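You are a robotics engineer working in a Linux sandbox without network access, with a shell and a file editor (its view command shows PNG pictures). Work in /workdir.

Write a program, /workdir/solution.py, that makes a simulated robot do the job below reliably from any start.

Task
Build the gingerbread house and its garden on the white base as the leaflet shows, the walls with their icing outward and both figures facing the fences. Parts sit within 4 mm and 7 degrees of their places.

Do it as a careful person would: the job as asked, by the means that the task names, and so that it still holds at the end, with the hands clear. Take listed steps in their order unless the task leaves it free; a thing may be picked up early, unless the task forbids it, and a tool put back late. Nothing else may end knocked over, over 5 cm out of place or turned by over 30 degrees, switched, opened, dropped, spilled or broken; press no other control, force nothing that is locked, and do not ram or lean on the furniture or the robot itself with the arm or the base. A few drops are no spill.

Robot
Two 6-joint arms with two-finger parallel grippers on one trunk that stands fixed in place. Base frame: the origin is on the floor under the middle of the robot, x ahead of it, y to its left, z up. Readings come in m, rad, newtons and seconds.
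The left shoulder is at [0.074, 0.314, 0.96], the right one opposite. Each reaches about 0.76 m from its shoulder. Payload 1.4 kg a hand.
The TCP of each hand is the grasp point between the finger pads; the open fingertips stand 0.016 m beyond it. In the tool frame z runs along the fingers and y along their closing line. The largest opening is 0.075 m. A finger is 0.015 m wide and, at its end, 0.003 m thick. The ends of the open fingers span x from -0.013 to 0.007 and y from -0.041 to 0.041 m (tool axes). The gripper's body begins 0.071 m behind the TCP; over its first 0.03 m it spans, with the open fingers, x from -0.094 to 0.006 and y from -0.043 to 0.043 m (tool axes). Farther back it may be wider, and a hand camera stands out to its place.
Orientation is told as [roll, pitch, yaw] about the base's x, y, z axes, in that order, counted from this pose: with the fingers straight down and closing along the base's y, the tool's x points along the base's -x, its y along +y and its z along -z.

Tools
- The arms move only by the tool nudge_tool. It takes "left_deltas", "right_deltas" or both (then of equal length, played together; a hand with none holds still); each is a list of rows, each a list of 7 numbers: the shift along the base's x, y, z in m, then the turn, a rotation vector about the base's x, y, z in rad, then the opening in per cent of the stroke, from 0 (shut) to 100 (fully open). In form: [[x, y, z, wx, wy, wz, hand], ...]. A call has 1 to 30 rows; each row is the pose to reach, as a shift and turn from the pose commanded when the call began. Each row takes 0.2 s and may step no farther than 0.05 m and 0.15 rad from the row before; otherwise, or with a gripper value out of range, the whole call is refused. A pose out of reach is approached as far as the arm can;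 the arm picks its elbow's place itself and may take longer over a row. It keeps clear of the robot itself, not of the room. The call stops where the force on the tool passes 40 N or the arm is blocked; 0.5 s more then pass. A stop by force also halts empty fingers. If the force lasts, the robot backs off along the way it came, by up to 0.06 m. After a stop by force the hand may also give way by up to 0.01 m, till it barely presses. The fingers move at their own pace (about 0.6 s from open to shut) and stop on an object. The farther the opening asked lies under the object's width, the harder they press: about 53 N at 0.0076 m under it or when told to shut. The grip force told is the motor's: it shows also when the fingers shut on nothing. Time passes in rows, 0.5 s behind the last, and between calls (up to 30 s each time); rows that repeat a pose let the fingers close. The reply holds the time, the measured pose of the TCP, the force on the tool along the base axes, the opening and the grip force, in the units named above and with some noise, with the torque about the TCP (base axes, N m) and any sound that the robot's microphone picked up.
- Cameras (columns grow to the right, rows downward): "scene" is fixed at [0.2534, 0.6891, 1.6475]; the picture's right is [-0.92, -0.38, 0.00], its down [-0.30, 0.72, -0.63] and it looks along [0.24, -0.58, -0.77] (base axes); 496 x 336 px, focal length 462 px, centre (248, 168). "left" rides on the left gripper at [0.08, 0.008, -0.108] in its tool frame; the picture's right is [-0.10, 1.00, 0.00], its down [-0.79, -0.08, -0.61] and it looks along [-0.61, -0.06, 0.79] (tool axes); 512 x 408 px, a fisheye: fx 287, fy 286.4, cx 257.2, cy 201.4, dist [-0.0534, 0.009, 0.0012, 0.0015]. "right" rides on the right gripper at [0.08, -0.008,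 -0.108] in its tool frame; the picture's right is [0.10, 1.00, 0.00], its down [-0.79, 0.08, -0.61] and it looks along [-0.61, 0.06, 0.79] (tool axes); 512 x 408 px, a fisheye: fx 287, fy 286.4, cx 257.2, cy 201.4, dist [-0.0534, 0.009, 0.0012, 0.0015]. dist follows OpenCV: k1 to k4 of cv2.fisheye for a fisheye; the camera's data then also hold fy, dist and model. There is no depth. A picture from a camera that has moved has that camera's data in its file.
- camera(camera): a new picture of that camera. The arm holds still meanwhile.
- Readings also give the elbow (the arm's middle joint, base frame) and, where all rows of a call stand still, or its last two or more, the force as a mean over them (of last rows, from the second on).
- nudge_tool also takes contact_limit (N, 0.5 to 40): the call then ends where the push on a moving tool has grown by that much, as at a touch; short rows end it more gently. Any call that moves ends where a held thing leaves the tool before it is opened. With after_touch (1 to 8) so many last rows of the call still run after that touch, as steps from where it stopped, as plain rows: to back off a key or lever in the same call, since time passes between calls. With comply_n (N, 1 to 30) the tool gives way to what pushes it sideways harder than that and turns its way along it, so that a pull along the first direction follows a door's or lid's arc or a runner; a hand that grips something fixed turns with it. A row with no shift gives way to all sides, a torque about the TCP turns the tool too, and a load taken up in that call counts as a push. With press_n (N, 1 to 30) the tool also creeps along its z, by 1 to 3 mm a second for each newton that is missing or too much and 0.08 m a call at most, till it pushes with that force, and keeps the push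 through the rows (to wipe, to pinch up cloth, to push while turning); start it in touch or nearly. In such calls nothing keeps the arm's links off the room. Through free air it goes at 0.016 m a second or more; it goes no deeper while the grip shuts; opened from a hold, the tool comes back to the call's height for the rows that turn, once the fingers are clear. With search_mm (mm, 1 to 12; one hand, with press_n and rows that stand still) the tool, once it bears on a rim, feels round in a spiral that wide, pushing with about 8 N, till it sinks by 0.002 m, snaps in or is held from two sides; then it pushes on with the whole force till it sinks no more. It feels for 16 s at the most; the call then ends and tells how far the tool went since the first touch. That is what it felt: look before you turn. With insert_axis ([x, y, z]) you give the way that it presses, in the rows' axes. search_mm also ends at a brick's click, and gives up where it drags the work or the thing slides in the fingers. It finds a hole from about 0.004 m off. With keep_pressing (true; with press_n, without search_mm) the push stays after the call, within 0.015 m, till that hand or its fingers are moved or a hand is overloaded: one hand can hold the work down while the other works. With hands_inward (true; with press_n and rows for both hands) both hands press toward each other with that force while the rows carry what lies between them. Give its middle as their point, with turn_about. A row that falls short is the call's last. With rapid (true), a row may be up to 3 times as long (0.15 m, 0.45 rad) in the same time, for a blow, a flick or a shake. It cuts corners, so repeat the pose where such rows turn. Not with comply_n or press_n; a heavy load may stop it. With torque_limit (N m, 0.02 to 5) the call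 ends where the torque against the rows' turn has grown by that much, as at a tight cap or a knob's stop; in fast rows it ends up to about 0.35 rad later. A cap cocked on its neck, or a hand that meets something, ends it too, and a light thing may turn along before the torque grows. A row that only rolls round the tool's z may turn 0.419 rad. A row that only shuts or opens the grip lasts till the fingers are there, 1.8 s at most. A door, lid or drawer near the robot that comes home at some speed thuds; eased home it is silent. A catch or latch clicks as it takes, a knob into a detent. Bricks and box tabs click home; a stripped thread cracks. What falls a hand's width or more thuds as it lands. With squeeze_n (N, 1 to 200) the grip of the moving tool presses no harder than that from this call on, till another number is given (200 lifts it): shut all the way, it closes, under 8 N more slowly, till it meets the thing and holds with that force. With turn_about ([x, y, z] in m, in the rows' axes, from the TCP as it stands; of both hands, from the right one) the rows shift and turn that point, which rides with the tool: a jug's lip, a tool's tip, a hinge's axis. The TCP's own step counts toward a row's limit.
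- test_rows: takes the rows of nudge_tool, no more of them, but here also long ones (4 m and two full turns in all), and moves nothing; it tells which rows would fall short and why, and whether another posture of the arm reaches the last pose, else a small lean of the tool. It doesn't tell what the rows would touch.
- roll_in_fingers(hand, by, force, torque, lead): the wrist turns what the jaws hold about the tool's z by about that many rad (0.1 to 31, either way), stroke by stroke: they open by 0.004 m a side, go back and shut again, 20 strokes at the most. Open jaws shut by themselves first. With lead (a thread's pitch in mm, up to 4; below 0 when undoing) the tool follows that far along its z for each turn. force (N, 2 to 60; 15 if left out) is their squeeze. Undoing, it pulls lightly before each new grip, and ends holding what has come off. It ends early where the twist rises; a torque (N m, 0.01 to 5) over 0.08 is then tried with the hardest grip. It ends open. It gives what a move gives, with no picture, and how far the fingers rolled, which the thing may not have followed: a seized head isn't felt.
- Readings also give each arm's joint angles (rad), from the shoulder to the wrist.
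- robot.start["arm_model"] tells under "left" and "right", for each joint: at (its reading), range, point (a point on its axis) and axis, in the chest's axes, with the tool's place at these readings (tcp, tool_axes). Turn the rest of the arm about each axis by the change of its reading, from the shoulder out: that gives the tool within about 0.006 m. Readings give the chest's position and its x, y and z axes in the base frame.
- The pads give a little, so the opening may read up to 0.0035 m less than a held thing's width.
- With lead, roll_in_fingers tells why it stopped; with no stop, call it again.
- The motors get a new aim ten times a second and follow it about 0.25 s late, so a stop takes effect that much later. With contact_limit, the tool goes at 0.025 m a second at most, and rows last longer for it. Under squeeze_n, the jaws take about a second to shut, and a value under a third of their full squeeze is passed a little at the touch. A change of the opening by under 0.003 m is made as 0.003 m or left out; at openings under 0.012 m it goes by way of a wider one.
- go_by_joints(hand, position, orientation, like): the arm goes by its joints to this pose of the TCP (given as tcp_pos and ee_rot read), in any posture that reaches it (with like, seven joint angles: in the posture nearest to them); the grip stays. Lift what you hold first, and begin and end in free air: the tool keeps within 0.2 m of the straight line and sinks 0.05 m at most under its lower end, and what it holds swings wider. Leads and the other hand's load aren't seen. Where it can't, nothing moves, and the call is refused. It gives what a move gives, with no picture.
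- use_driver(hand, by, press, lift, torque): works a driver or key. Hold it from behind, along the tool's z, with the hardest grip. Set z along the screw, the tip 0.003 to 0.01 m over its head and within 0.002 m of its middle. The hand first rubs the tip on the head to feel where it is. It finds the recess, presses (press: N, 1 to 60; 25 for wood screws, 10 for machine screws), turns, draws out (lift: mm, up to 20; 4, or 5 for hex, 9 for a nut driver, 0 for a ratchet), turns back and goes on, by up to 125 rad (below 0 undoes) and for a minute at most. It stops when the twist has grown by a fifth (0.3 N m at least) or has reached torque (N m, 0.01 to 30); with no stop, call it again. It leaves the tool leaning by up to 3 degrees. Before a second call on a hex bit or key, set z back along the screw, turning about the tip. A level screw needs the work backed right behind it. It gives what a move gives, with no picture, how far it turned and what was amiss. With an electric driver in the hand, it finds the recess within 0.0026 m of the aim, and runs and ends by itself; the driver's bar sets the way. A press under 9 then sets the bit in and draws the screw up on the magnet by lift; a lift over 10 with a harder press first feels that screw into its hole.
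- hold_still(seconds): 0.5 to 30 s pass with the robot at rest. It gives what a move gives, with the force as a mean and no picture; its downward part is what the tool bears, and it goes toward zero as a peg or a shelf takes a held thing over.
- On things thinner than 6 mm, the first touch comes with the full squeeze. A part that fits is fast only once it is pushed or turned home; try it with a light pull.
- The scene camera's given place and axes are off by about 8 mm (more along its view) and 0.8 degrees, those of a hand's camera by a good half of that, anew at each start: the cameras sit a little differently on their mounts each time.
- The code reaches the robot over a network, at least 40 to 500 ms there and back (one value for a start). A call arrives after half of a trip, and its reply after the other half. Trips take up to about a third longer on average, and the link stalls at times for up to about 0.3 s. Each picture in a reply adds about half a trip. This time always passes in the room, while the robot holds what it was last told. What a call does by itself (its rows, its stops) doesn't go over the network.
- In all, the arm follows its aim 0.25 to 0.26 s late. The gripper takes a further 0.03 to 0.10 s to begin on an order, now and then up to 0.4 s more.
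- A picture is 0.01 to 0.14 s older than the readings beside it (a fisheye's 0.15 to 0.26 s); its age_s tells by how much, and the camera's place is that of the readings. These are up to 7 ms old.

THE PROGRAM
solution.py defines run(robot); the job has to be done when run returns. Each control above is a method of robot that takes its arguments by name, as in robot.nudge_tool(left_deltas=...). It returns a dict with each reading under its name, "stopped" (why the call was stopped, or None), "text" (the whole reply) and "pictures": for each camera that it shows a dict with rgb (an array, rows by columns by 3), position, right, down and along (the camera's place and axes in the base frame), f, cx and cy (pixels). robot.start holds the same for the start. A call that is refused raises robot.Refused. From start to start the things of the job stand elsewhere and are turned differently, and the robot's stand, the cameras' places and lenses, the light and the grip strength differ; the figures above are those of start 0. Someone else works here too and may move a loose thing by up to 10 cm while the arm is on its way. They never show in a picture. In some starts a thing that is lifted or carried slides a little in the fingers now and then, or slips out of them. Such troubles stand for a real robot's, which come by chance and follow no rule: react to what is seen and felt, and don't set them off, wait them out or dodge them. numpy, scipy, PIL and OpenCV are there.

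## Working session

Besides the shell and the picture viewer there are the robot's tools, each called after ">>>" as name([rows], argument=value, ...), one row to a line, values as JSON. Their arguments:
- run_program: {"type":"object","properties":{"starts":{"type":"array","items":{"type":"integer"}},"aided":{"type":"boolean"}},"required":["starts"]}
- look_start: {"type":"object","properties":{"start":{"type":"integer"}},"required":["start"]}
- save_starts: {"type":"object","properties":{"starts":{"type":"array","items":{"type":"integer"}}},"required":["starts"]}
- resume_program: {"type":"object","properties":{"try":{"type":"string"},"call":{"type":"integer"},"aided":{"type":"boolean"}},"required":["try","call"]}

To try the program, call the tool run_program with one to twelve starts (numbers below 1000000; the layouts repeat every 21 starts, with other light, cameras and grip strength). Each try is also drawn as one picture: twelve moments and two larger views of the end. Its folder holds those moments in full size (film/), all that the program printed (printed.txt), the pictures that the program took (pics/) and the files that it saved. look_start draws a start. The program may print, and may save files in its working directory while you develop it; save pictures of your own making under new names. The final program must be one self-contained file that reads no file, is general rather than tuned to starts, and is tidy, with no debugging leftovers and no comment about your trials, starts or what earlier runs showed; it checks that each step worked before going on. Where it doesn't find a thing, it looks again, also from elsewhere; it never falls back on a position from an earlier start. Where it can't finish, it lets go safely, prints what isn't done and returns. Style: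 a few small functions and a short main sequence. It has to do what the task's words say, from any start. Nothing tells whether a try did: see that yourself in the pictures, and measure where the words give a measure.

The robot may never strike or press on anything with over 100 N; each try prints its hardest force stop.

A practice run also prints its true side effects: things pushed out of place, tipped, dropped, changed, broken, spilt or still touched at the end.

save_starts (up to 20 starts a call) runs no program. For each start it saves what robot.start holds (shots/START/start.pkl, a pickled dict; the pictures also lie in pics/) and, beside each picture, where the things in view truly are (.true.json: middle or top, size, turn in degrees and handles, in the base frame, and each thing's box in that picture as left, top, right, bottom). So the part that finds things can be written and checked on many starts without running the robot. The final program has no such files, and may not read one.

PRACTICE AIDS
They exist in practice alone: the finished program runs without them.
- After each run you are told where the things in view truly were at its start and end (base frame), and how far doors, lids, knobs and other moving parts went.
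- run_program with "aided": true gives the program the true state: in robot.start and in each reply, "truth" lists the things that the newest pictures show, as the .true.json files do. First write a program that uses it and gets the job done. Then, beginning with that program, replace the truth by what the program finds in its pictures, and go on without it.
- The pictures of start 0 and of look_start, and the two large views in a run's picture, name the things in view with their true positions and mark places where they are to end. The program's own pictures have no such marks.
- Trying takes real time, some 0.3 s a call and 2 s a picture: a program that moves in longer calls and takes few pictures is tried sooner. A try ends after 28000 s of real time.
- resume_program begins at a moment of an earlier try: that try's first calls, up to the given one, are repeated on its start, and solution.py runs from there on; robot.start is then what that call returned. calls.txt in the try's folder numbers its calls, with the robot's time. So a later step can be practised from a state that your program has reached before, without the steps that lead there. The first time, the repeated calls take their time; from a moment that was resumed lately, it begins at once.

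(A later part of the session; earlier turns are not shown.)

```bash
cd /workdir; cat src/p0_head.py src/p1_kin.py src/p2_model.py src/p4_arm.py
```

```text
"""Builds the gingerbread house and its garden as the leaflet shows."""
import collections
import contextlib
import functools
import itertools
import re

import cv2
import numpy as np
from scipy.ndimage import gaussian_filter1d
from scipy.optimize import least_squares
from scipy.spatial.transform import Rotation

MM = 0.001
DEG = np.pi / 180
X, Y, Z = np.eye(3)


class Trouble(Exception):
    """A step did not work out."""


class Lost(Trouble):
    """A part is not where it was thought to be."""

    def __init__(self, part):
        super().__init__(f'the {part.name} is lost')
        self.part = part


# ---------------------------------------------------------------- poses

def pose(place=(0, 0, 0), turn=(0, 0, 0)):
    """4 x 4 pose(s) from place(s) and rotation vector(s)."""
    place, turn = np.broadcast_arrays(np.asarray(place, float), np.asarray(turn, float))
    out = np.zeros(place.shape[:-1] + (4, 4))
    out[..., :3, :3] = Rotation.from_rotvec(turn.reshape(-1, 3).copy()).as_matrix().reshape(out.shape[:-2] + (3, 3))
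    out[..., :3, 3] = place
    out[..., 3, 3] = 1
    return out


def spin(axis, angle):
    return pose(turn=np.multiply.outer(angle, axis))


def inv(t):
    out = np.zeros_like(t)
    out[..., :3, :3] = np.swapaxes(t[..., :3, :3], -1, -2)
    out[..., :3, 3] = -np.einsum('...ji,...j->...i', t[..., :3, :3], t[..., :3, 3])
    out[..., 3, 3] = 1
    return out


def apply(t, points):
    return np.asarray(points) @ np.swapaxes(t[..., :3, :3], -1, -2) + t[..., None, :3, 3]


def at(t, point):
    return t[..., :3, :3] @ np.asarray(point, float) + t[..., :3, 3]


def rotvec(t):
    return Rotation.from_matrix(t[..., :3, :3]).as_rotvec()


def unit(v):
    return v / (np.linalg.norm(v, axis=-1, keepdims=True) + 1e-12)


def blend(a, b, share):
    """Poses on the straight way from pose a to pose b."""
    share = np.asarray(share, float)[..., None]
    out = pose(turn=share * rotvec(b @ inv(a))) @ a
    out[..., :3, 3] = a[:3, 3] + share * (b[:3, 3] - a[:3, 3])
    return out


def gap(a, b):
    """Distance and angle between two poses."""
    d = inv(a) @ b
    return np.linalg.norm(d[:3, 3]), np.linalg.norm(rotvec(d))


# ---------------------------------------------------------------- the arms' kinematics

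UPPER_ARM, FOREARM, WRIST, ELBOW_ZERO = 0.264, 0.25224, 0.074, 0.24017
FLANGE = pose((0.044, 0, 0.1663))
FINGERS_DOWN = spin(Y, np.pi)
JOINT_MIN = np.array([-2.58, -1.53, 0.4, -1.535, 0.15, -2.059])
JOINT_MAX = np.array([3.01, 2.05, 3.05, 1.535, 2.99, 2.059])


def shoulder(side):
    return np.array([0.06, 0.3 * side, 0.96])


def links(q, side):
    """Shoulder, elbow, first wrist joint and wrist centre; side is 1 for the left arm, -1 for the right."""
    out = np.stack([np.cos(q[..., 0]), -side * np.sin(q[..., 0]), 0 * q[..., 0]], -1)
    points = [shoulder(side) + 0.02 * out]
    for length, lean in ((UPPER_ARM, q[..., 1]), (FOREARM, q[..., 1] + q[..., 2] - ELBOW_ZERO), (WRIST, q[..., 1:4].sum(-1))):
        points.append(points[-1] + length * (np.sin(lean)[..., None] * out + np.cos(lean)[..., None] * Z))
    return points


def forward(q, side):
    return (pose(links(q, side)[-1], -side * q[..., :1] * Z) @ spin(Y, q[..., 1:4].sum(-1) - np.pi)
            @ spin(X, side * (q[..., 4] - np.pi / 2)) @ spin(Z, side * q[..., 5]) @ FINGERS_DOWN @ FLANGE)


def inverse(t, side):
    """Joint angles for tool pose(s), and the reach to spare in m (negative when out of reach)."""
    wrist = t @ inv(FLANGE) @ FINGERS_DOWN
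    v = wrist[..., :3, 3] - shoulder(side)
    heading = np.arctan2(v[..., 1], v[..., 0])
    m = spin(Z, -heading) @ wrist
    lean = np.arctan2(m[..., 0, 2], m[..., 2, 2]) + np.pi
    r = np.hypot(v[..., 0], v[..., 1]) - 0.02 - WRIST * np.sin(lean)
    h = v[..., 2] - WRIST * np.cos(lean)
    bend = np.arccos(np.clip((r * r + h * h - UPPER_ARM ** 2 - FOREARM ** 2) / (2 * UPPER_ARM * FOREARM), -1, 1))
    lift = np.arctan2(r, h) - np.arctan2(FOREARM * np.sin(bend), UPPER_ARM + FOREARM * np.cos(bend))
    q = np.stack([-side * heading, lift, bend + ELBOW_ZERO, lean - lift - bend - ELBOW_ZERO,
                  np.pi / 2 - side * np.arcsin(np.clip(m[..., 1, 2], -1, 1)), side * np.arctan2(m[..., 1, 0], m[..., 1, 1])], -1)
    return q, UPPER_ARM + FOREARM - np.hypot(r, h)


# ---------------------------------------------------------------- shapes (drawn in mm; colours relative to the base's white)

WHITE, HOLE, BLUE, WOOD = (1, 1, 1), (.27, .27, .27), (.45, .48, .52), (.58, .44, .29)
DOUGH, GREEN, PINK, COCOA = (.73, .45, .25), (.32, .54, .27), (.82, .56, .58), (.38, .25, .21)
RED, YELLOW, GREY = (.7, .15, .14), (.8, .58, .12), (.3, .3, .31)
BASE_TOP, RACK_TOP, GROOVE, THICK = 22, 10, 14, 7


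def box(x, y, dx, dy):
    return np.array([(-1, -1), (1, -1), (1, 1), (-1, 1)]) * (dx / 2, dy / 2) + (x, y)


def disc(x, y, radius, corners=12):
    angles = np.arange(corners) * 2 * np.pi / corners
    return np.c_[np.cos(angles), np.sin(angles)] * radius + (x, y)


def mirrored(half):
    """A whole outline from its right half, listed from the foot up."""
    return np.array(half + [(-a, b) for a, b in half[::-1] if a], float)


def level(outline, z):
    return np.c_[outline, np.full(len(outline), z)]


def upright(outline, x):
    return np.c_[np.full(len(outline), x), outline]


class Face:
    """A flat polygon, counter-clockwise from outside, possibly with holes."""

    def __init__(self, corners, colour, holes=()):
        self.colour = np.array(colour, np.float32)
        self.normal = unit(np.cross(corners, np.roll(corners, -1, 0)).sum(0))
        self.loops = [np.vstack([np.linspace(a, b, int(np.linalg.norm(b - a) / 12) + 1, endpoint=False)
                                 for a, b in zip(loop, np.roll(loop, -1, 0))]) * MM for loop in (corners, *holes)]


def loft(low, high, colour, lid=None):
    sides = zip(low, np.roll(low, -1, 0), np.roll(high, -1, 0), high)
    return [Face(low[::-1], colour), Face(high, lid or colour)] + [Face(np.array(side), colour) for side in sides]


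def block(outline, z0, z1, colour, lid=None):
    return loft(level(outline, z0), level(outline, z1), colour, lid)


def plate(outline, colour, icing, sides=(-1,)):
    """A part that stands in the y-z plane, with its icing toward -x or on both sides."""
    return (loft(upright(outline, -THICK / 2), upright(outline, THICK / 2), colour)
            + [Face(upright(patch, side * (THICK / 2 + 0.4 + 0.03 * i))[::side], tint) for i, (patch, tint) in enumerate(icing) for side in sides])


def stroke(a, b, width=2.0):
    side = unit(np.array([b[1] - a[1], a[0] - b[0]])) * width / 2
    return np.array([a + side, b + side, b - side, a - side])


def slotted(outline, top, slots, colour, bevel):
    """A slab with slots (x, y, length along x, length along y) whose rims are bevelled."""
    inside = outline + 4 * np.sign(outline.mean(0) - outline)
    layers = [Face(level(edge, z), colour, [level(box(x, y, dx + wider, dy + wider), z) for x, y, dx, dy in slots])
              for edge, z, wider in ((outline, top, 2 * bevel), (inside, top - bevel, 0))]
    return block(outline, 0, top, colour)[2:] + layers + [Face(level(inside, top - bevel - 0.2), np.multiply(colour, HOLE))]


def outline_points(faces):
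    return np.vstack([loop for face in faces for loop in face.loops])


def skin(faces, spacing=7 * MM):
    """Points spread over the faces of a thing."""
    points = [outline_points(faces)]
    for loop in (face.loops[0] for face in faces):
        points += [loop + (loop.mean(0) - loop) * share for share in (0.25, 0.5, 0.75)]
    points = np.vstack(points)
    return points[np.unique(np.round(points / spacing), axis=0, return_index=True)[1]]


class Body:
    """A rigid thing with a pose in the robot's base frame."""

    def __init__(self, name, faces, place):
        self.name, self.faces, self.pose, self.points = name, faces, place, outline_points(faces)
        self.foot, self.seat, self.mishaps = self.points[self.points[:, 2] < 1 * MM], None, 0

    @property
    def middle(self):
        return at(self.pose, (self.points.min(0) + self.points.max(0)) / 2)


OUTLINES = {
    'gable': mirrored([(52, 0), (52, 40.5), (71.5, 63.7), (66, 68.3), (59.4, 60.4), (0, 110)]),
    'wall': box(0, 32, 91, 64),
    'figure': mirrored([(17, 0), (17, 14), (12, 39), (25, 39), (25, 50), (5, 50), (10, 56), (10, 63), (6, 68.5), (0, 70)]),
    'fence': mirrored([(33, 0), (33, 33), (26.4, 39.5), (19.8, 33), (13.2, 39.5), (6.6, 33), (0, 39.5)]),
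    'forked tree': mirrored([(18, 0), (18, 17), (32.5, 17), (16.4, 48), (25.4, 48), (8, 80), (5.5, 80), (4, 78), (4, 44)]),
    'pointed tree': mirrored([(4, 44), (4, 0), (18, 0), (18, 17), (32.5, 17), (16.4, 48), (25.4, 48), (0, 93.5)]),
}
RINGS = [0, *range(8, 63, 6), 70]
CHIMNEY = mirrored([(0, 11.4), (14.3, 0), (14.3, 36.5)])
DOOR = mirrored([(13, 17), (13, 44.5), (11.3, 51), (6.5, 55.8), (0, 57.5)])
WAVE = np.c_[np.linspace(-60.5, 60.5, 37), 2.8 * np.cos(np.linspace(0, 12 * np.pi, 37))]
WAVES = [np.vstack([WAVE + (0, y - 1.1), WAVE[::-1] + (0, y + 1.1)]) * s for y in (16, 30.3) for s in (1, -1)]
GARLANDS = [(stroke((8 * s, z), (y * s, z - 5.5)), WHITE) for s in (1, -1) for y, z in ((27, 25), (21, 56))]
SHAPES = {
    'gable': plate(OUTLINES['gable'], DOUGH, [(stroke((2 * s, 101.7), (54 * s, 57.6)), WHITE) for s in (1, -1)]
                   + [(disc(0, 78.8, 10), WHITE), (disc(0, 78.8, 8), DOUGH), (disc(0, 78.8, 6.5), RED)]
                   + [(disc(32 * s, 38, 4.8), GREEN) for s in (1, -1)] + [(stroke(a, b), WHITE) for a, b in zip(DOOR, DOOR[1:])]),
    'wall': plate(OUTLINES['wall'], DOUGH, [(box(21 * s, 39.5, 24, 26), WHITE) for s in (1, -1)]
                  + [(box(21 * s + y, 39.5 + z, 9, 10), YELLOW) for s in (1, -1) for y in (5.5, -5.5) for z in (6, -6)]),
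    'figure': plate(OUTLINES['figure'], DOUGH, [(stroke((19 * s, 39.5), (19 * s, 48.5)), WHITE) for s in (1, -1)]
                    + [(stroke((0, 26.3), (13.5 * s, 19.3)), WHITE) for s in (1, -1)] + [(disc(0, z, 2.6), RED) for z in (34, 42.5)]
                    + [(disc(3.7 * s, 63, 1.5), WHITE) for s in (1, -1)]),
    'fence': plate(OUTLINES['fence'], PINK, [(stroke((-30, z), (30, z), 1.6), WHITE) for z in (20.4, 29)], (-1, 1)),
    'forked tree': plate(OUTLINES['forked tree'], GREEN, GARLANDS),
    'pointed tree': plate(OUTLINES['pointed tree'], GREEN, GARLANDS),
    'stick': [face for i, (low, high) in enumerate(zip(RINGS, RINGS[1:])) for face in block(disc(0, 0, 6), low, high, (WHITE, RED)[i % 2])],
    'roof': block(box(0, 0, 130, 76), 0, THICK, DOUGH) + block(disc(0, 0, 10), THICK, 17, RED)
            + loft(level(disc(0, 0, 10), 17), level(disc(0, 0, 6.5), 24), RED) + [Face(level(wave, THICK + 0.6), WHITE) for wave in WAVES]
            + [Face(level(disc(x * s, 0, 6.2), THICK + 0.8), tint) for x, tint in ((28.3, YELLOW), (50.3, GREEN)) for s in (1, -1)],
    'chimney': loft(upright(CHIMNEY, -12.3), upright(CHIMNEY, 12.3), COCOA) + block(box(0, 0, 26, 30), 36.5, 40, (1.35,) * 3, WHITE),
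}
BASE_SLOTS = [(84.5, 0, 8, 106), (-14.5, 0, 8, 106), (35, 44.5, 99, 8), (35, -44.5, 99, 8), (40, -114, 8, 38), (40, -114, 38, 8),
              (0, 112, 8, 36), (-45, -114, 8, 36), (-90, 52, 8, 68), (-90, -52, 8, 68), (-85, 120, 13.5, 13.5)]
BASE = slotted(box(0, 0, 220, 300), BASE_TOP, BASE_SLOTS, WHITE, 1.2)
RACKED = [('gable', 75, 245), ('gable', 20, 245), ('wall', -35, 245), ('wall', -90, 245), ('figure', -150, 203), ('figure', -150, 287),
          ('fence', -180, 55), ('fence', -180, -55), ('forked tree', -180, -165), ('pointed tree', -180, -268), ('stick', -110, -285)]
RACK_SLOTS = [(x, y, 10, 3 + 2 * abs(OUTLINES[kind][OUTLINES[kind][:, 1] == 0, 0]).max()) for kind, x, y in RACKED[:-1]]
BOARD = (block(box(-40, 0, 360, 660), -12, 0, BLUE) + slotted(box(-39, 245, 272, 150), RACK_TOP, RACK_SLOTS[:6], WOOD, 0.1)
         + slotted(box(-180, -100, 40, 410), RACK_TOP, RACK_SLOTS[6:], WOOD, 0.1) + block(disc(-110, -285, 15), 0, 16, WOOD))
TABLE = block(box(-15, 50, 430, 790), -40, -12, WOOD)


def finger(side):
    """A finger of the shut hand in the tool's frame, from its sections (z, far x, inner y, outer y)."""
    sections = [level(box((far + 6.5) / 2, side * (inner + outer) / 2, 6.5 - far, outer - inner), z)
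                for z, far, inner, outer in ((-71, -93, 2.5, 24), (-57, -93, 2.5, 24), (-35, -50, 1.7, 17.5), (-10, -28, 0.8, 7), (15, -6, 0, 2))]
    return [face for a, b in zip(sections, sections[1:]) for face in loft(a, b, GREY)]


FINGERS = [finger(1), finger(-1)]
PALM = block(box(-44, 0, 100, 86), -90, -63, GREY) + block(disc(-44, 0, 30), -200, -90, GREY) + block(box(-80, 0, 24, 44), -122, -90, GREY)
CUBE = block(box(0, 0, 70, 70), -35, 35, GREY)
CAMERA = block(box(35, 0, 100, 22), -122, -110, GREY) + block(box(88, 0, 32, 44), -130, -96, GREY)


# ---------------------------------------------------------------- an arm: its calibration, its hand and its motion

STROKE, PAD = 75 * MM, 8 * MM
FINGER_SKINS, HAND_SKIN = [skin(faces) for faces in FINGERS], skin(PALM + CAMERA, 11 * MM)


class Arm:
    """Poses are true ones in the base frame; joint angles are as the motors read them."""
    DOUBT = np.array([16, 16, 8, 15, 15, 25] + [10, 15, 20, 40, 20, 20] + [5, 5] + [4, 4, 5, 7, 7, 7]) * 1e-3
    FRICTION, DROOP = np.array([[5, 15, 10, 9, 9.5, 8], [0, -3.5, -6, 0, 0, 0]]) * 1e-3

    def __init__(self, robot, name):
        self.robot, self.name, self.side = robot, name, 1 if name == 'left' else -1
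        self.errors, self.doubt, self.slop = np.zeros(len(self.DOUBT)), np.diag(self.DOUBT), pose()
        self.read(robot.start)
        self.sent, self.aim, self.grip = forward(self.q, self.side), self.q, self.opening
        self.mount = inv(self.sent) @ View(robot.start['pictures'][name]).pose
        self.friction, self.droop = self.FRICTION, self.DROOP
        self.part, self.hold, self.share = None, None, 1

    def read(self, reply):
        turn = Rotation.from_euler('xyz', reply[self.name + '_ee_rot']).as_rotvec()
        self.q = inverse(pose(reply[self.name + '_tcp_pos'], turn) @ FINGERS_DOWN, self.side)[0]
        self.opening, self.squeeze, self.reply = reply[self.name + '_opening'], reply[self.name + '_grip_force'], reply

    # The errors are: the arm's footing (6), joint offsets (6), sag of shoulder and wrist (2), the camera's seat (6).
    # The slop is what they left unexplained at the last look.

    @staticmethod
    def offsets(q, errors):
        sag = errors[..., 12:14] * np.sin(np.stack([q[..., 1], q[..., 1:4].sum(-1)], -1))
        return errors[..., 6:12] + sag @ np.eye(6)[[1, 3]]

    def tool_at(self, q, errors=None):
        errors = self.errors if errors is None else errors
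        return self.slop @ twist(errors[..., :6]) @ forward(q + self.offsets(q, errors), self.side)

    def camera_at(self, q, errors=None):
        errors = self.errors if errors is None else errors
        return self.tool_at(q, errors) @ self.mount @ pose(errors[..., 14:17], errors[..., 17:])

    @property
    def tool(self):
        return self.tool_at(self.q)

    def joints(self, tools):
        """Joint angles for tool pose(s), and the leeway in m (a radian of joint travel counts as 0.15 m)."""
        q, spare = inverse(inv(self.slop @ twist(self.errors[:6])) @ tools, self.side)
        q = q - self.offsets(q, self.errors)
        travel = np.minimum(np.delete(q - JOINT_MIN, 2, -1).min(-1), (JOINT_MAX - q).min(-1))
        return q, np.minimum(spare - 4 * MM, 0.15 * (travel - 0.03))

    def nearest(self, tool):
        """Joint angles for a tool pose; if it is out of reach, those that miss it least at the pads or the held part's foot."""
        q, bounds = self.joints(tool)[0], (JOINT_MIN + 0.017, JOINT_MAX - 0.017)
        if (q == np.clip(q, *bounds)).all():
            return q
        points = apply(self.hold, self.part.foot) if self.part else [Z * PAD]

        def miss(angles):
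            tried = self.tool_at(angles)
            return np.r_[(apply(tried, points) - apply(tool, points)).ravel() / len(points) ** 0.5, 0.02 * rotvec(tried @ inv(tool))] / MM

        return least_squares(miss, np.clip(q, *bounds), bounds=bounds, max_nfev=25).x

    def hand(self, tool=None):
        tool = self.tool if tool is None else tool
        return [Body('hand', PALM, tool)] + [Body('hand', faces, tool @ pose(Y * side * self.opening / 2)) for faces, side in zip(FINGERS, (1, -1))]

    def limb(self):
        """Cubes that stand for the forearm, the wrist and the camera."""
        return [Body('arm', CAMERA, self.tool)] + [Body('arm', CUBE, pose(centre)) for centre in self.spheres(self.q)]

    def load(self):
        return apply(self.hold, skin(self.part.faces)) if self.part else ()

    def view(self):
        view = View(self.robot.camera(camera=self.name)['pictures'][self.name])
        self.q, self.slop = inverse(view.pose @ inv(self.mount), self.side)[0], pose()
        view.pose, view.masks = self.camera_at(self.q), self.hand()
        return view

    def freedom(self, view, riders):
        """How the doubt about the errors would move the view and what rides with the hand."""
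        tried = self.errors + self.doubt.T * 1e-3
        moves = [motion_of(place(self.q, tried) @ inv(place(self.q))).T * 1e3 for place in (self.camera_at, self.tool_at)]
        return {view: moves[0], **dict.fromkeys(riders, moves[1])}

    def learn(self, view, unknowns, cover):
        self.errors = self.errors + self.doubt @ unknowns
        self.slop = view.pose @ inv(self.camera_at(self.q))
        self.doubt = np.linalg.cholesky(self.doubt @ cover @ self.doubt.T + np.diag(self.DOUBT * 0.004) ** 2)

    def spheres(self, q):
        """Centres of 4 cm spheres that cover the forearm and the wrist."""
        _, elbow, first, wrist = links(q + self.offsets(q, self.errors), self.side)
        motor = unit(np.cross(np.cross(Z, wrist - shoulder(self.side)), first - wrist))
        centres = [elbow + (first - elbow) * share for share in (0.2, 0.4, 0.6, 0.8, 1)] + [(first + wrist) / 2, wrist, wrist + 0.06 * motor]
        return apply(twist(self.errors[:6]), np.stack(centres, -2))

    def between(self, a, b, pace):
        distance, angle = gap(forward(a, self.side), forward(b, self.side))
        count = int(max(distance / 0.04, angle / 0.13, abs(b - a).max() / 0.15) / pace) + 1
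        return list(np.linspace(a, b, count + 1)[1:])

    def send(self, aims, opening=None, **options):
        """Gives the motors these aims in turn. A light grip is at times told as lost, so the squeeze decides about that."""
        aims = np.clip(aims, JOINT_MIN - [0, 0, 0.1, 0, 0, 0], JOINT_MAX)
        aims = [step for a, b in zip([self.aim, *aims], aims) for step in self.between(a, b, 1)]
        now, rest = (aims, []) if len(aims) <= 30 else (aims[:28] + aims[27:28] * 2, aims[28:])
        self.grip = self.grip if opening is None else np.clip(opening, 0, STROKE)
        tools = forward(np.array(now), self.side)
        rows = np.c_[tools[:, :3, 3] - self.sent[:3, 3], rotvec(tools @ inv(self.sent)), np.full(len(tools), min(100, 100 * self.grip / STROKE))]
        reply = self.robot.nudge_tool(**{self.name + '_deltas': rows.tolist()}, **options)
        self.read(reply)
        self.sent, self.aim = tools[-1], now[-1]
        if reply['stopped'] or 'out of reach' in reply['text']:
            self.sent, self.aim = forward(self.q, self.side), self.q
            self.pin()
        if reply['stopped']:
            row = re.search(r'row (\d+).*left the tool', reply['stopped'])
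            if not row:
                raise Trouble(f'the {self.name} arm was stopped: {reply["stopped"]}')
            rest = aims[min(int(row[1]), len(aims)) - 1:]
        if self.part and self.squeeze < 1.2:
            raise Lost(self.part)
        if rest:
            self.send(rest, **options)

    def pin(self):
        """Commands the present aim outright: rows count from the commanded pose, which stops and long calls leave some millimetres off."""
        turn = Rotation.from_matrix((self.sent @ inv(FINGERS_DOWN))[:3, :3]).as_euler('xyz')
        for _ in range(3):
            try:
                self.read(self.robot.go_by_joints(hand=self.name, position=self.sent[:3, 3].tolist(), orientation=turn.tolist(),
                                                  like=list(self.reply[self.name + '_joint angles'])))
            except self.robot.Refused as e:
                say('REFUSED', e, self.aim * 100)
                return
            if not self.reply['stopped']:
                return

    def follow(self, path, pace=0.7, **options):
        """Goes through joint angles, aiming ahead of each joint by its friction; at rest that lead is taken back."""
        lead, aims = np.clip(self.aim - self.droop - self.q, -self.friction, self.friction), []
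        for a, b, speed in zip([self.q, *path], path, np.broadcast_to(pace, len(path))):
            lead = np.where(abs(b - a) > 0.002, np.sign(b - a) * self.friction, lead)
            aims += [step + self.droop + lead for step in self.between(a, b, speed)]
        self.send(aims + [aims[-1], aims[-1], path[-1] + self.droop], **options)

    def glide(self, tools, pace, **options):
        """Goes through tool poses along straight lines."""
        path = []
        for a, b in zip([self.tool, *tools], tools):
            distance, angle = gap(a, b)
            path += map(self.nearest, blend(a, b, np.linspace(0, 1, int(max(distance, 0.15 * angle) / (10 * MM)) + 2)[1:]))
        self.follow(path, pace, **options)

    def approach(self, start, end):
        """Comes slowly to the end pose with all joints under way, and learns their friction and droop from what the pads miss by."""
        first, last = self.nearest(start), self.nearest(end)
        way = np.where(last - first > -0.004, 1, -1)
        first = last - way * np.maximum(abs(last - first), 0.02)
        self.follow([first, last + 0.4 * (first - last), last], (0.5, 0.15, 0.07))
        tools = forward(last + np.eye(7, 6) * MM, self.side) @ pose(Z * PAD)
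        effects = np.c_[tools[:6, :3, 3] - tools[6, :3, 3], 0.1 * rotvec(tools[:6] @ inv(tools[6]))] / MM
        miss = np.linalg.solve(effects @ effects.T + 0.05 ** 2 * np.eye(6), effects @ effects.T @ (last - self.q))
        miss *= 0.008 / max(0.008, abs(miss).max())
        self.friction = np.clip(self.friction + 0.3 * miss * way, 0.4 * self.FRICTION, 1.8 * self.FRICTION)
        self.droop = np.clip(self.droop + 0.55 * miss, self.DROOP - 0.012, self.DROOP + 0.012)

    def jaws(self, opening):
        self.send([self.aim], opening)

    def pinch(self, width):
        """Closes lightly on a part and tells whether the jaws hold it.

        Counted from shut, the jaws stop at whole millimetres, under 12 mm at even ones. Asked for a little more than such a stop,
        they go there gently; asked for a little less, they snap at the part and crush it.
        """
        before, t0 = self.opening, self.reply['clock']
        self.jaws(2 * MM * np.floor((width - 0.5 * MM) / (2 * MM)) + (0.5 if width < 13 * MM else 0.3) * MM)
        note('pinch %.1f > %.1f mm %.1f N %.1f s' % (before / MM, self.opening / MM, self.squeeze, self.reply['clock'] - t0))
        return self.squeeze > 2

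    def let_go(self, opening):
        self.part = None
        self.send([self.q + self.droop], opening)
```

```bash
cd /workdir; cat src/p8_skills.py src/p9_main.py
```

```text
# ---------------------------------------------------------------- picking up and putting down

HOVER = 5 * MM
NUDGES = [(0, 0), (0, 0), (2, 0), (-2, 0), (0, 2), (0, -2)]


def sway(part, seat, scale=1, rise=0.7):
    """How a part may have moved where it rests."""
    if seat.depth:
        return loose([part], part.pose, np.array([1, 1.5, rise]) * scale, np.array([rise / 1.5, 3, 0.6]) * scale)
    return loose([part], pose(part.middle), np.array([2, 2, 1]) * scale, np.array([1, 1, 2]) * scale)


def check_hold(scene, arms):
    """Looks at the kit and at how the part sits in the first arm's hand; where that fits worse than before, it may have slid or swung."""
    arm, part, views = arms[0], arms[0].part, scene.look(*arms)
    pads, expected = arm.tool @ pose(Z * PAD), part.pose
    down = unit(pads[:3, 1] * pads[2, 1] - Z) * MM
    # A held roof shows a little narrower along the grip's line.
    squashed = np.eye(4) - 0.006 * arm.squeeze * (part.name == 'roof') * np.pad(np.outer(arm.hold[1, :3], arm.hold[1, :3]), (0, 1))

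    def fitted(start, scale, reaches):
        part.pose, freedom = start @ squashed, loose([part], pads, np.array([2, 0.7, 2]) * scale, np.array([0.6, 3, 0.6]) * scale)
        if part.name == 'roof':
            freedom = {part: np.c_[freedom[part], loose([part], start, 0, Z * 2 * scale)[part]]}
        return scene.refine(views, part, freedom, reaches), part.pose @ np.linalg.inv(squashed)

    share, place = fitted(expected, 1, (10, 4))
    tag = '%.2f' % share
    if share < max(0.45, arm.share - 0.12):
        other = leaders([fitted(expected, 4, (36, 14, 4))] + [fitted(pose(down * slide) @ expected, 1, (16, 8, 4)) for slide in (-7, 7, 14, 21)])[0]
        if max(share, other[0]) < 0.36:
            swung = [pads @ spin(Y, angle * DEG) @ inv(pads) @ expected for angle in range(-90, 91, 12) if abs(angle) > 10]
            other = leaders([other] + [fitted(start, 2.5, (20, 10, 4)) for start in swung])[0]
        tag += ' %.2f' % other[0]
        if other[0] > share + 0.1:
            share, place = leaders([other, fitted(other[1], 1, (10, 4))])[0]
    part.pose = place if share > 0.3 else expected
    arm.hold, arm.share = inv(arm.tool) @ part.pose, share
    note('hold %s %.1f N' % (tag, arm.squeeze), arm.grip0 @ arm.hold, arm.part)


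def close_in(arm, cage):
    """Brings the open fingers along their length to a pose."""
    arm.glide([cage @ BACK, cage @ pose(-Z * 12 * MM)], 0.3)
    for slack in (2, 2, 2.5, 3, 4, 5, 6):
        arm.approach(cage @ pose(-Z * 12 * MM), cage)
        note('cage', inv(cage) @ arm.tool)
        if gap(arm.tool @ pose(Z * PAD), cage @ pose(Z * PAD))[0] < slack * MM:
            return


def pick(scene, leg):
    part, arm, stance, seat = leg.part, leg.arm, leg.source, leg.part.seat
    scene.ready(arm, seat.pose @ stance.cage, stance.opening)
    share = scene.refine(scene.look(arm), part, sway(part, seat))
    note('rest %.2f' % share, inv(seat.pose) @ part.pose, part)
    if share < 0.3 / (1 + part.mishaps) and not seat.depth:
        raise Lost(part)
    part.pose = part.pose if share > 0.25 else seat.pose
    close_in(arm, part.pose @ stance.cage)
    if stance.lean:
        arm.glide([seat.pose @ stance.slant @ leg.grip], 0.15)
    if not arm.pinch(leg.width):
        arm.jaws(stance.opening)
        arm.glide([part.pose @ stance.cage, part.pose @ stance.cage @ BACK], 0.2)
        raise Lost(part)
    off = inv((seat.pose if stance.lean else part.pose) @ stance.slant @ leg.grip) @ arm.tool
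    arm.part, arm.hold, part.seat = part, inv(leg.grip @ pose(off[:3, 3] * (1, 0, 1), rotvec(off) * Y)), None
    arm.grip0, arm.share = leg.grip, 1
    arm.glide([seat.pose @ place @ inv(seat.pose) @ arm.tool for place in seat.way[::-1]], 0.25 if len(seat.way) == 1 else 0.12)
    note('lifted %.1f mm %.1f N' % (arm.opening / MM, arm.squeeze))


class Fitting:
    """Putting the part in an arm's hand on a seat, with the other arm watching."""

    def __init__(self, scene, arm, stance):
        self.scene, self.arm, self.part, self.stance, self.seat = scene, arm, arm.part, stance, stance.seat
        self.limit, self.misses, self.line = stance.cost + 6, 0, None
        self.way_out = [self.tool(place) for place in self.seat.way[::-1]]
        scene.travel(arm, arm.nearest(self.way_out[-1]))
        arm.pin()
        self.arms = scene.watch(arm, self.part, [self.tool(place) for place in self.seat.way + [pose(), self.seat.above(min(self.seat.depth, 0.04))]])
        check_hold(scene, self.arms)

    def feasible(self):
        """Chooses the stance anew for the way the part now sits in the fingers; tells whether there is one."""
        stance = stances(self.arm, self.scene.room(), self.part, self.seat)[0]
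        say('  stance %.1f > %.1f lean %s' % (self.stance.cost, stance.cost, stance.lean and round(stance.lean / DEG)))
        if stance.cost < self.limit:
            self.stance, self.rest = stance, sunk(self.seat, stance.lean)
        return stance.cost < self.limit

    def tool(self, place):
        return self.seat.pose @ place @ spin(Y, self.stance.lean) @ inv(self.arm.hold)

    def place(self):
        return inv(self.seat.pose) @ self.arm.tool @ self.arm.hold @ spin(Y, -self.stance.lean)

    def offsets(self, aim=pose()):
        ends = self.part.foot if self.seat.depth else self.part.points
        return apply(self.place(), ends) - apply(aim, ends)

    def lower(self, height, *strokes):
        """Brings the part straight to a height over its seat, and there makes strokes of so many mm along the seat's x and y."""
        start = pose(Z * ((self.arm.tool - self.line)[2, 3] + height - (self.offsets() @ self.seat.up).mean())) @ self.line
        self.arm.glide([start] + [pose(self.seat.pose[:3, :2] @ stroke * MM) @ start for stroke in strokes], 0.08)

    def in_line(self, aim, slack):
        if self.seat.depth:
            return (abs(self.offsets(aim)).max(0)[:2] < np.array([1.3, 1.7]) * MM * slack).all()
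        return np.linalg.norm(self.offsets(aim), axis=1).max() < 2.2 * MM * slack

    def hover(self, attempt):
        """Comes to just over the seat, after misses a little to one side; tells whether the part is seen to be in line."""
        way, aim = self.seat.way, spot(*NUDGES[self.misses % len(NUDGES)]) @ self.seat.above(self.seat.depth + HOVER)
        if len(way) > 1:
            self.arm.glide([self.tool(place) for place in (way[:0:-1] if attempt else way[:1])], 0.2)
            self.arm.approach(self.tool(pose(Z * 15 * MM) @ way[1]), self.tool(way[1]))
            self.arm.glide([self.tool(place) for place in way[2:] + [aim]], 0.12)
        else:
            for higher in (HOVER * (not attempt), 0, 0, 0):
                self.arm.approach(self.tool(way[0]), self.tool(self.seat.above(higher) @ aim))
                if not higher and self.in_line(aim, 1):
                    break
        check_hold(self.scene, self.arms)
        note('hover', self.place())
        self.line = self.arm.tool
        return self.in_line(aim, 1 + attempt / 6)

    def past(self, catch):
        x, _, z = self.offsets().T
        return z.max() < catch - 4.5 * MM or z.max() < self.rest + 2 * MM and abs(x.mean()) < 1.8 * MM

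    def sink(self, catch):
        """Lowers the part past a height where it may catch. Stirred under a light push, its foot finds the way in."""
        deep = max(self.rest - 3 * MM, catch - 8 * MM)
        if abs(self.stance.lean) > 8 * DEG:
            self.lower(catch - 3 * MM, (10 * np.sign(self.stance.lean), 0), (0, 0))
        self.lower(deep)
        for radius in (5, -9):
            note('stir', self.place())
            if not self.past(catch):
                self.lower(deep, *disc(0, 0, radius, 8)[::np.sign(radius)], (0, 0))
        check_hold(self.scene, self.arms)
        note('down', self.place())
        self.misses += not self.past(catch)
        return self.past(catch)

    def release(self):
        """Lets go; the open fingers push a leaning plate upright, so that it slides home."""
        self.lower(self.rest - 0.5 * MM * (not self.seat.depth))
        note('home', self.place())
        self.arm.let_go(self.stance.opening)
        self.part.seat, self.part.pose = self.seat, self.seat.pose
        if self.stance.lean:
            self.arm.glide([self.seat.pose @ self.stance.cage], 0.12)
            self.arm.jaws(self.stance.opening - 12 * MM)
            self.arm.jaws(self.stance.opening)
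        self.arm.glide([self.arm.tool @ BACK], 0.3)


def misfit(part, seat):
    """How far a part lies from a seat, as a share of what is allowed; it can't lie deeper, and it may lean by the slot's play."""
    point = at(part.pose, Z * seat.depth) if seat.depth else part.middle
    shift = point - at(seat.pose @ inv(part.pose), point)
    return max(np.linalg.norm(np.maximum(shift, (-1, -1, 0))) / (4 * MM), gap(part.pose, seat.pose)[1] / (7 * DEG))


def verify(scene, part, views):
    """Checks that a part sits on its seat, in doubt from two more sides; if it doesn't, its seat becomes the place where it is."""
    seat = part.seat
    for scale, reaches in ((1.5, (10, 4)), (4, (24, 10, 4))):
        part.pose = seat.pose
        share = scene.refine(views or scene.inspect(part.middle, part), part, sway(part, seat, scale, 2), reaches)
        note('placed %.2f off %.2f' % (share, misfit(part, seat)), inv(seat.pose) @ part.pose, part)
        if share > 0.35 and misfit(part, seat) < 0.75:
            return
        views = None
    if share < 0.35:
        raise Lost(part)
    place = seat.place if seat.depth else inv(seat.support.pose) @ part.pose
    part.seat = Seat(seat.support, place, seat.depth / MM, seat.width / MM, seat.way if seat.depth else ())


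def put(scene, arm, stance):
    fitting = Fitting(scene, arm, stance)
    part, seat = fitting.part, fitting.seat
    if not fitting.feasible():
        raise Trouble(f'the {part.name} has shifted in the fingers')
    for attempt in itertools.takewhile(lambda attempt: not attempt or fitting.feasible(), range(10)):
        if fitting.hover(attempt) and all(map(fitting.sink, seat.catches)):
            fitting.release()
            return verify(scene, part, scene.look(*fitting.arms))
    arm.glide(fitting.way_out, 0.12)
    raise Trouble(f'the {part.name} does not go into its place')


def haul(arm, way, distance):
    """Draws what the hand grips along a way, step by step, till it has come far enough or jams; tells how far it came."""
    start, pulled, most = arm.tool, 0, 60 * MM
    for _ in range(16):
        # The arm gives under the load, so the readings tell of 5 mm more than the load has come.
        gone = (arm.tool - start)[:3, 3] @ way - 5 * MM
        note('pull %.1f %.1f %s' % (gone / MM, pulled / MM, arm.reply[arm.name + '_wrist_force']), inv(start) @ arm.tool)
        if gone > distance - 1.5 * MM or pulled - gone > most:
            break
        most = min(most, pulled - gone + 7 * MM) if gone > 10 * MM else most
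        pulled += min(0.8 * (distance - gone), 12 * MM)
        arm.send(arm.joints(blend(arm.tool_at(arm.aim - arm.droop), pose(way * pulled) @ start, np.linspace(0.2, 1, 5)))[0] + arm.droop)
    return max(gone, 0)


def pull_base(scene, distance):
    """Draws the base nearer by the ledge between a fence's slot and its edge."""
    base, room, inward = scene.base, scene.room(scene.base), -scene.board.pose[:3, 0]
    holds = np.array([tool_on((-105.5, y, BASE_TOP), yaw, tilt) for y in (30, -30) for yaw in (0, 180) for tilt in range(-20, 21, 5)])
    options, opening = [], 28 * MM
    for arm in scene.arms:
        q, leeway = arm.joints(np.array([base.pose @ holds, base.pose @ holds @ BACK, pose(inward * distance) @ base.pose @ holds]))
        clear = room.clearance(arm_points(arm, q, 21 * MM)).min(0)
        options += [(min(a, 20 * MM) + min(b, 6 * MM) - 0.1 * (1 + hold[2, 2]), arm, hold) for a, b, hold in zip(leeway.min(0), clear, holds) if min(a, b) > 0]
    if not options:
        raise Trouble('the base is out of reach')
    _, arm, hold = leaders(options)[0]
    scene.ready(arm, base.pose @ hold, opening)
    for shift in (0, 0, 2.5, -2.5, 0):
        scene.look(arm)
        close_in(arm, base.pose @ spot(shift, 0, 13) @ hold)
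        arm.glide([pose(-Z * 14 * MM) @ arm.tool], 0.08)
        note('ledge', inv(base.pose @ hold) @ arm.tool)
        if (arm.tool - base.pose @ hold)[2, 3] < 3 * MM:
            break
    if arm.pinch(14 * MM):
        base.pose = pose(inward * haul(arm, inward, distance)) @ base.pose
    arm.send([arm.q + arm.droop])
    arm.let_go(21 * MM)
    arm.glide([arm.tool @ BACK], 0.2)
    scene.look(arm, reaches=(40, 14, 4), slid=6)
    scene.look(arm)
    note('base', inv(scene.board.pose) @ base.pose)


def rake(scene, part):
    """Draws a part that lies out of reach nearer, with the shut fingers hooked over its top."""
    arm, room, others = scene.arms[int(part.middle[1] < 0)], scene.room(), scene.room(part)
    points, inward = apply(part.pose, skin(part.faces)), unit((shoulder(arm.side) - part.middle) * (1, 1, 0))
    ways = [at(spin(Z, turn * DEG), inward) for turn in (0, 15, -15, 30, -30)]
    way = min(ways, key=lambda way: (others.height(points + way * 40 * MM, 4 * MM) > BOARD_HEIGHT + 5 * MM).sum())
    top, heading = points[points[:, 2] > points[:, 2].max() - 4 * MM].mean(0), np.degrees(np.arctan2(way[1], way[0]))
    for tilt, behind, yaw in itertools.product(range(30, 66, 2), np.arange(20, 49, 2) * MM, (0, 180)):
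        start = pose(top - way * behind - Z * 10 * MM, np.cross(Z, way) * tilt * DEG) @ tool_on((0, 0, 7), heading + yaw, 0)
        path = [pose(Z * 14 * MM) @ start, start, pose(way * 60 * MM) @ start]
        q, leeway = arm.joints(np.array(path))
        hands = arm_points(arm, q, 0)
        if leeway.min() > -1 * MM and room.clearance(hands[1]) > -1.5 * MM and others.clearance(hands[2]) > 2 * MM:
            break
    else:
        raise Trouble(f'the {part.name} is out of reach')
    say('rake', tilt, behind / MM, yaw, way, q[1] * 10, leeway / MM)
    scene.ready(arm, path[0], 0)
    scene.look(arm)
    close_in(arm, path[0])
    arm.glide(path + [pose(Z * 30 * MM) @ path[-1]], 0.12)
    part.pose = pose(way * 40 * MM) @ part.pose
    find(scene, part)


# ---------------------------------------------------------------- the job

def leaflet(base):
    """The leaflet's steps in their order: the kind of part, and the seats that would do for it."""
    def slot(x, y, yaws=(0, 180), depth=GROOVE, **more):
        return [Seat(base, spot(x, y, BASE_TOP - GROOVE, yaw), depth, 8, **more) for yaw in yaws]

    def on_top(place):
        return [Seat(base, place @ spot(0, 0, 0, yaw)) for yaw in (0, 180)]

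    under_hooks = [[spot(12, 0, 80, turn), spot(12, 0, 22, turn), spot(0, 0, 24)] for turn in (28, -28)]
    return [('gable', slot(84.5, 0, [180])), ('gable', slot(-14.5, 0, [0])),
            *[('wall', [seat for way in under_hooks for seat in slot(35, 44.5 * side, [-90 * side], way=way)]) for side in (-1, 1)],
            *[('roof', on_top(spot(35, 30.5 * side, 92.5) @ spin(X, -side * 40 * DEG))) for side in (1, -1)],
            ('chimney', on_top(spot(35, 0, 116))),
            ('forked tree', slot(40, -114)), ('pointed tree', slot(40, -114, (90, -90), 80, way=[spot(0, 0, 100)], catches=(44, GROOVE))),
            ('figure', slot(-45, -114, [0])), ('figure', slot(0, 112, [0])),
            ('stick', slot(-85, 120, range(0, 360, 90))), ('fence', slot(-90, 52)), ('fence', slot(-90, -52))]


def survey(scene):
    for arm in scene.arms:
        arm.follow([inverse(pose((0.24, 0.5 * arm.side, 0.99)) @ FINGERS_DOWN, arm.side)[0]])
    scene.find_kit()
    for arm in scene.arms:
        scene.park(scene.other(arm))
        scene.calibrate(arm)
    checkpoint(scene, 'calibrated')
    for part in scene.parts:
        if not part.seat:
            find(scene, part)


def recover(scene, leg):
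    """After a part was missed or lost: clears the hand and looks for the part."""
    arm, part = leg.arm, leg.part
    if arm.part:
        part.pose = arm.tool @ arm.hold
        arm.let_go(leg.width + 20 * MM)
    arm.glide([arm.tool @ BACK], 0.2)
    find(scene, part, [stance.seat for stance in (leg.source, leg.target) if stance])


def bring(scene, parts, goals):
    """Brings the handiest of the parts to one of the goals, in as many legs as it takes."""
    for _ in range(10):
        leg = cheapest(plan(scene, part, goals) for part in parts)
        if leg.cost == np.inf:
            if not leg.part.seat or leg.part.seat.depth or leg.part.middle[0] < 0.55:
                raise Trouble(f'no arm can bring the {leg.part.name} to its place')
            rake(scene, leg.part)
            continue
        say(leg.part.name, desc(leg))
        parts = [leg.part]
        try:
            if leg.source:
                pick(scene, leg)
            put(scene, leg.arm, leg.target)
        except Trouble as trouble:
            say('MISHAP', trouble)
            leg.part.mishaps += 1
            if isinstance(trouble, Lost) or not leg.arm.part:
                recover(scene, leg)
        checkpoint(scene, 'put')
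        if leg.part.seat in goals:
            return leg.part
    raise Trouble(f'the {parts[0].name} could not be brought to its place')


def draw_near(scene):
    """Pulls a base that stands far off nearer, after clearing the gap before it."""
    if scene.base.pose[0, 3] > 0.535:
        for part in scene.parts:
            x, y, _ = at(inv(scene.base.pose), part.middle) / MM
            if not part.seat.depth and x < -110 and abs(y) < 175:
                places = free_places(scene, scene.room(part), part)
                bring(scene, [part], [seat for seat in places if seat.up[2] > 0.9 and abs(seat.place[1, 3]) > 200 * MM])
        pull_base(scene, 44 * MM)


def audit(scene, built):
    """Looks over the parts that stand free once more, and puts back any that has shifted."""
    views = {}
    for part, goals in built.items():
        if part.name not in ('gable', 'wall', 'forked tree'):
            corner = at(scene.base.pose, np.array([-30, 80 * np.sign(part.seat.place[1, 3] + MM), 50]) * MM)
            side = corner[1] > scene.base.pose[1, 3]
            views[side] = views.get(side) or scene.inspect(corner)
            try:
                verify(scene, part, views[side])
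            except Lost:
                find(scene, part, goals)
            if part.seat not in goals:
                views.clear()
                bring(scene, [part], goals)


def withdraw(scene, arm):
    """Sets down what the hand still holds, and takes the arm out of the way."""
    with contextlib.suppress(Trouble):
        if arm.part:
            bring(scene, [arm.part], free_slots(scene, scene.room(), arm.part) + free_places(scene, scene.room(), arm.part))
    with contextlib.suppress(Trouble):
        if arm.part:
            points = arm_points(arm, arm.q, arm.opening, arm.load())
            arm.glide([pose(-Z * max(0, (points[:, 2] - scene.room().height(points)).min())) @ arm.tool], 0.15)
            arm.let_go(arm.opening + 20 * MM)
            arm.glide([arm.tool @ BACK], 0.3)
        scene.park(arm)
```

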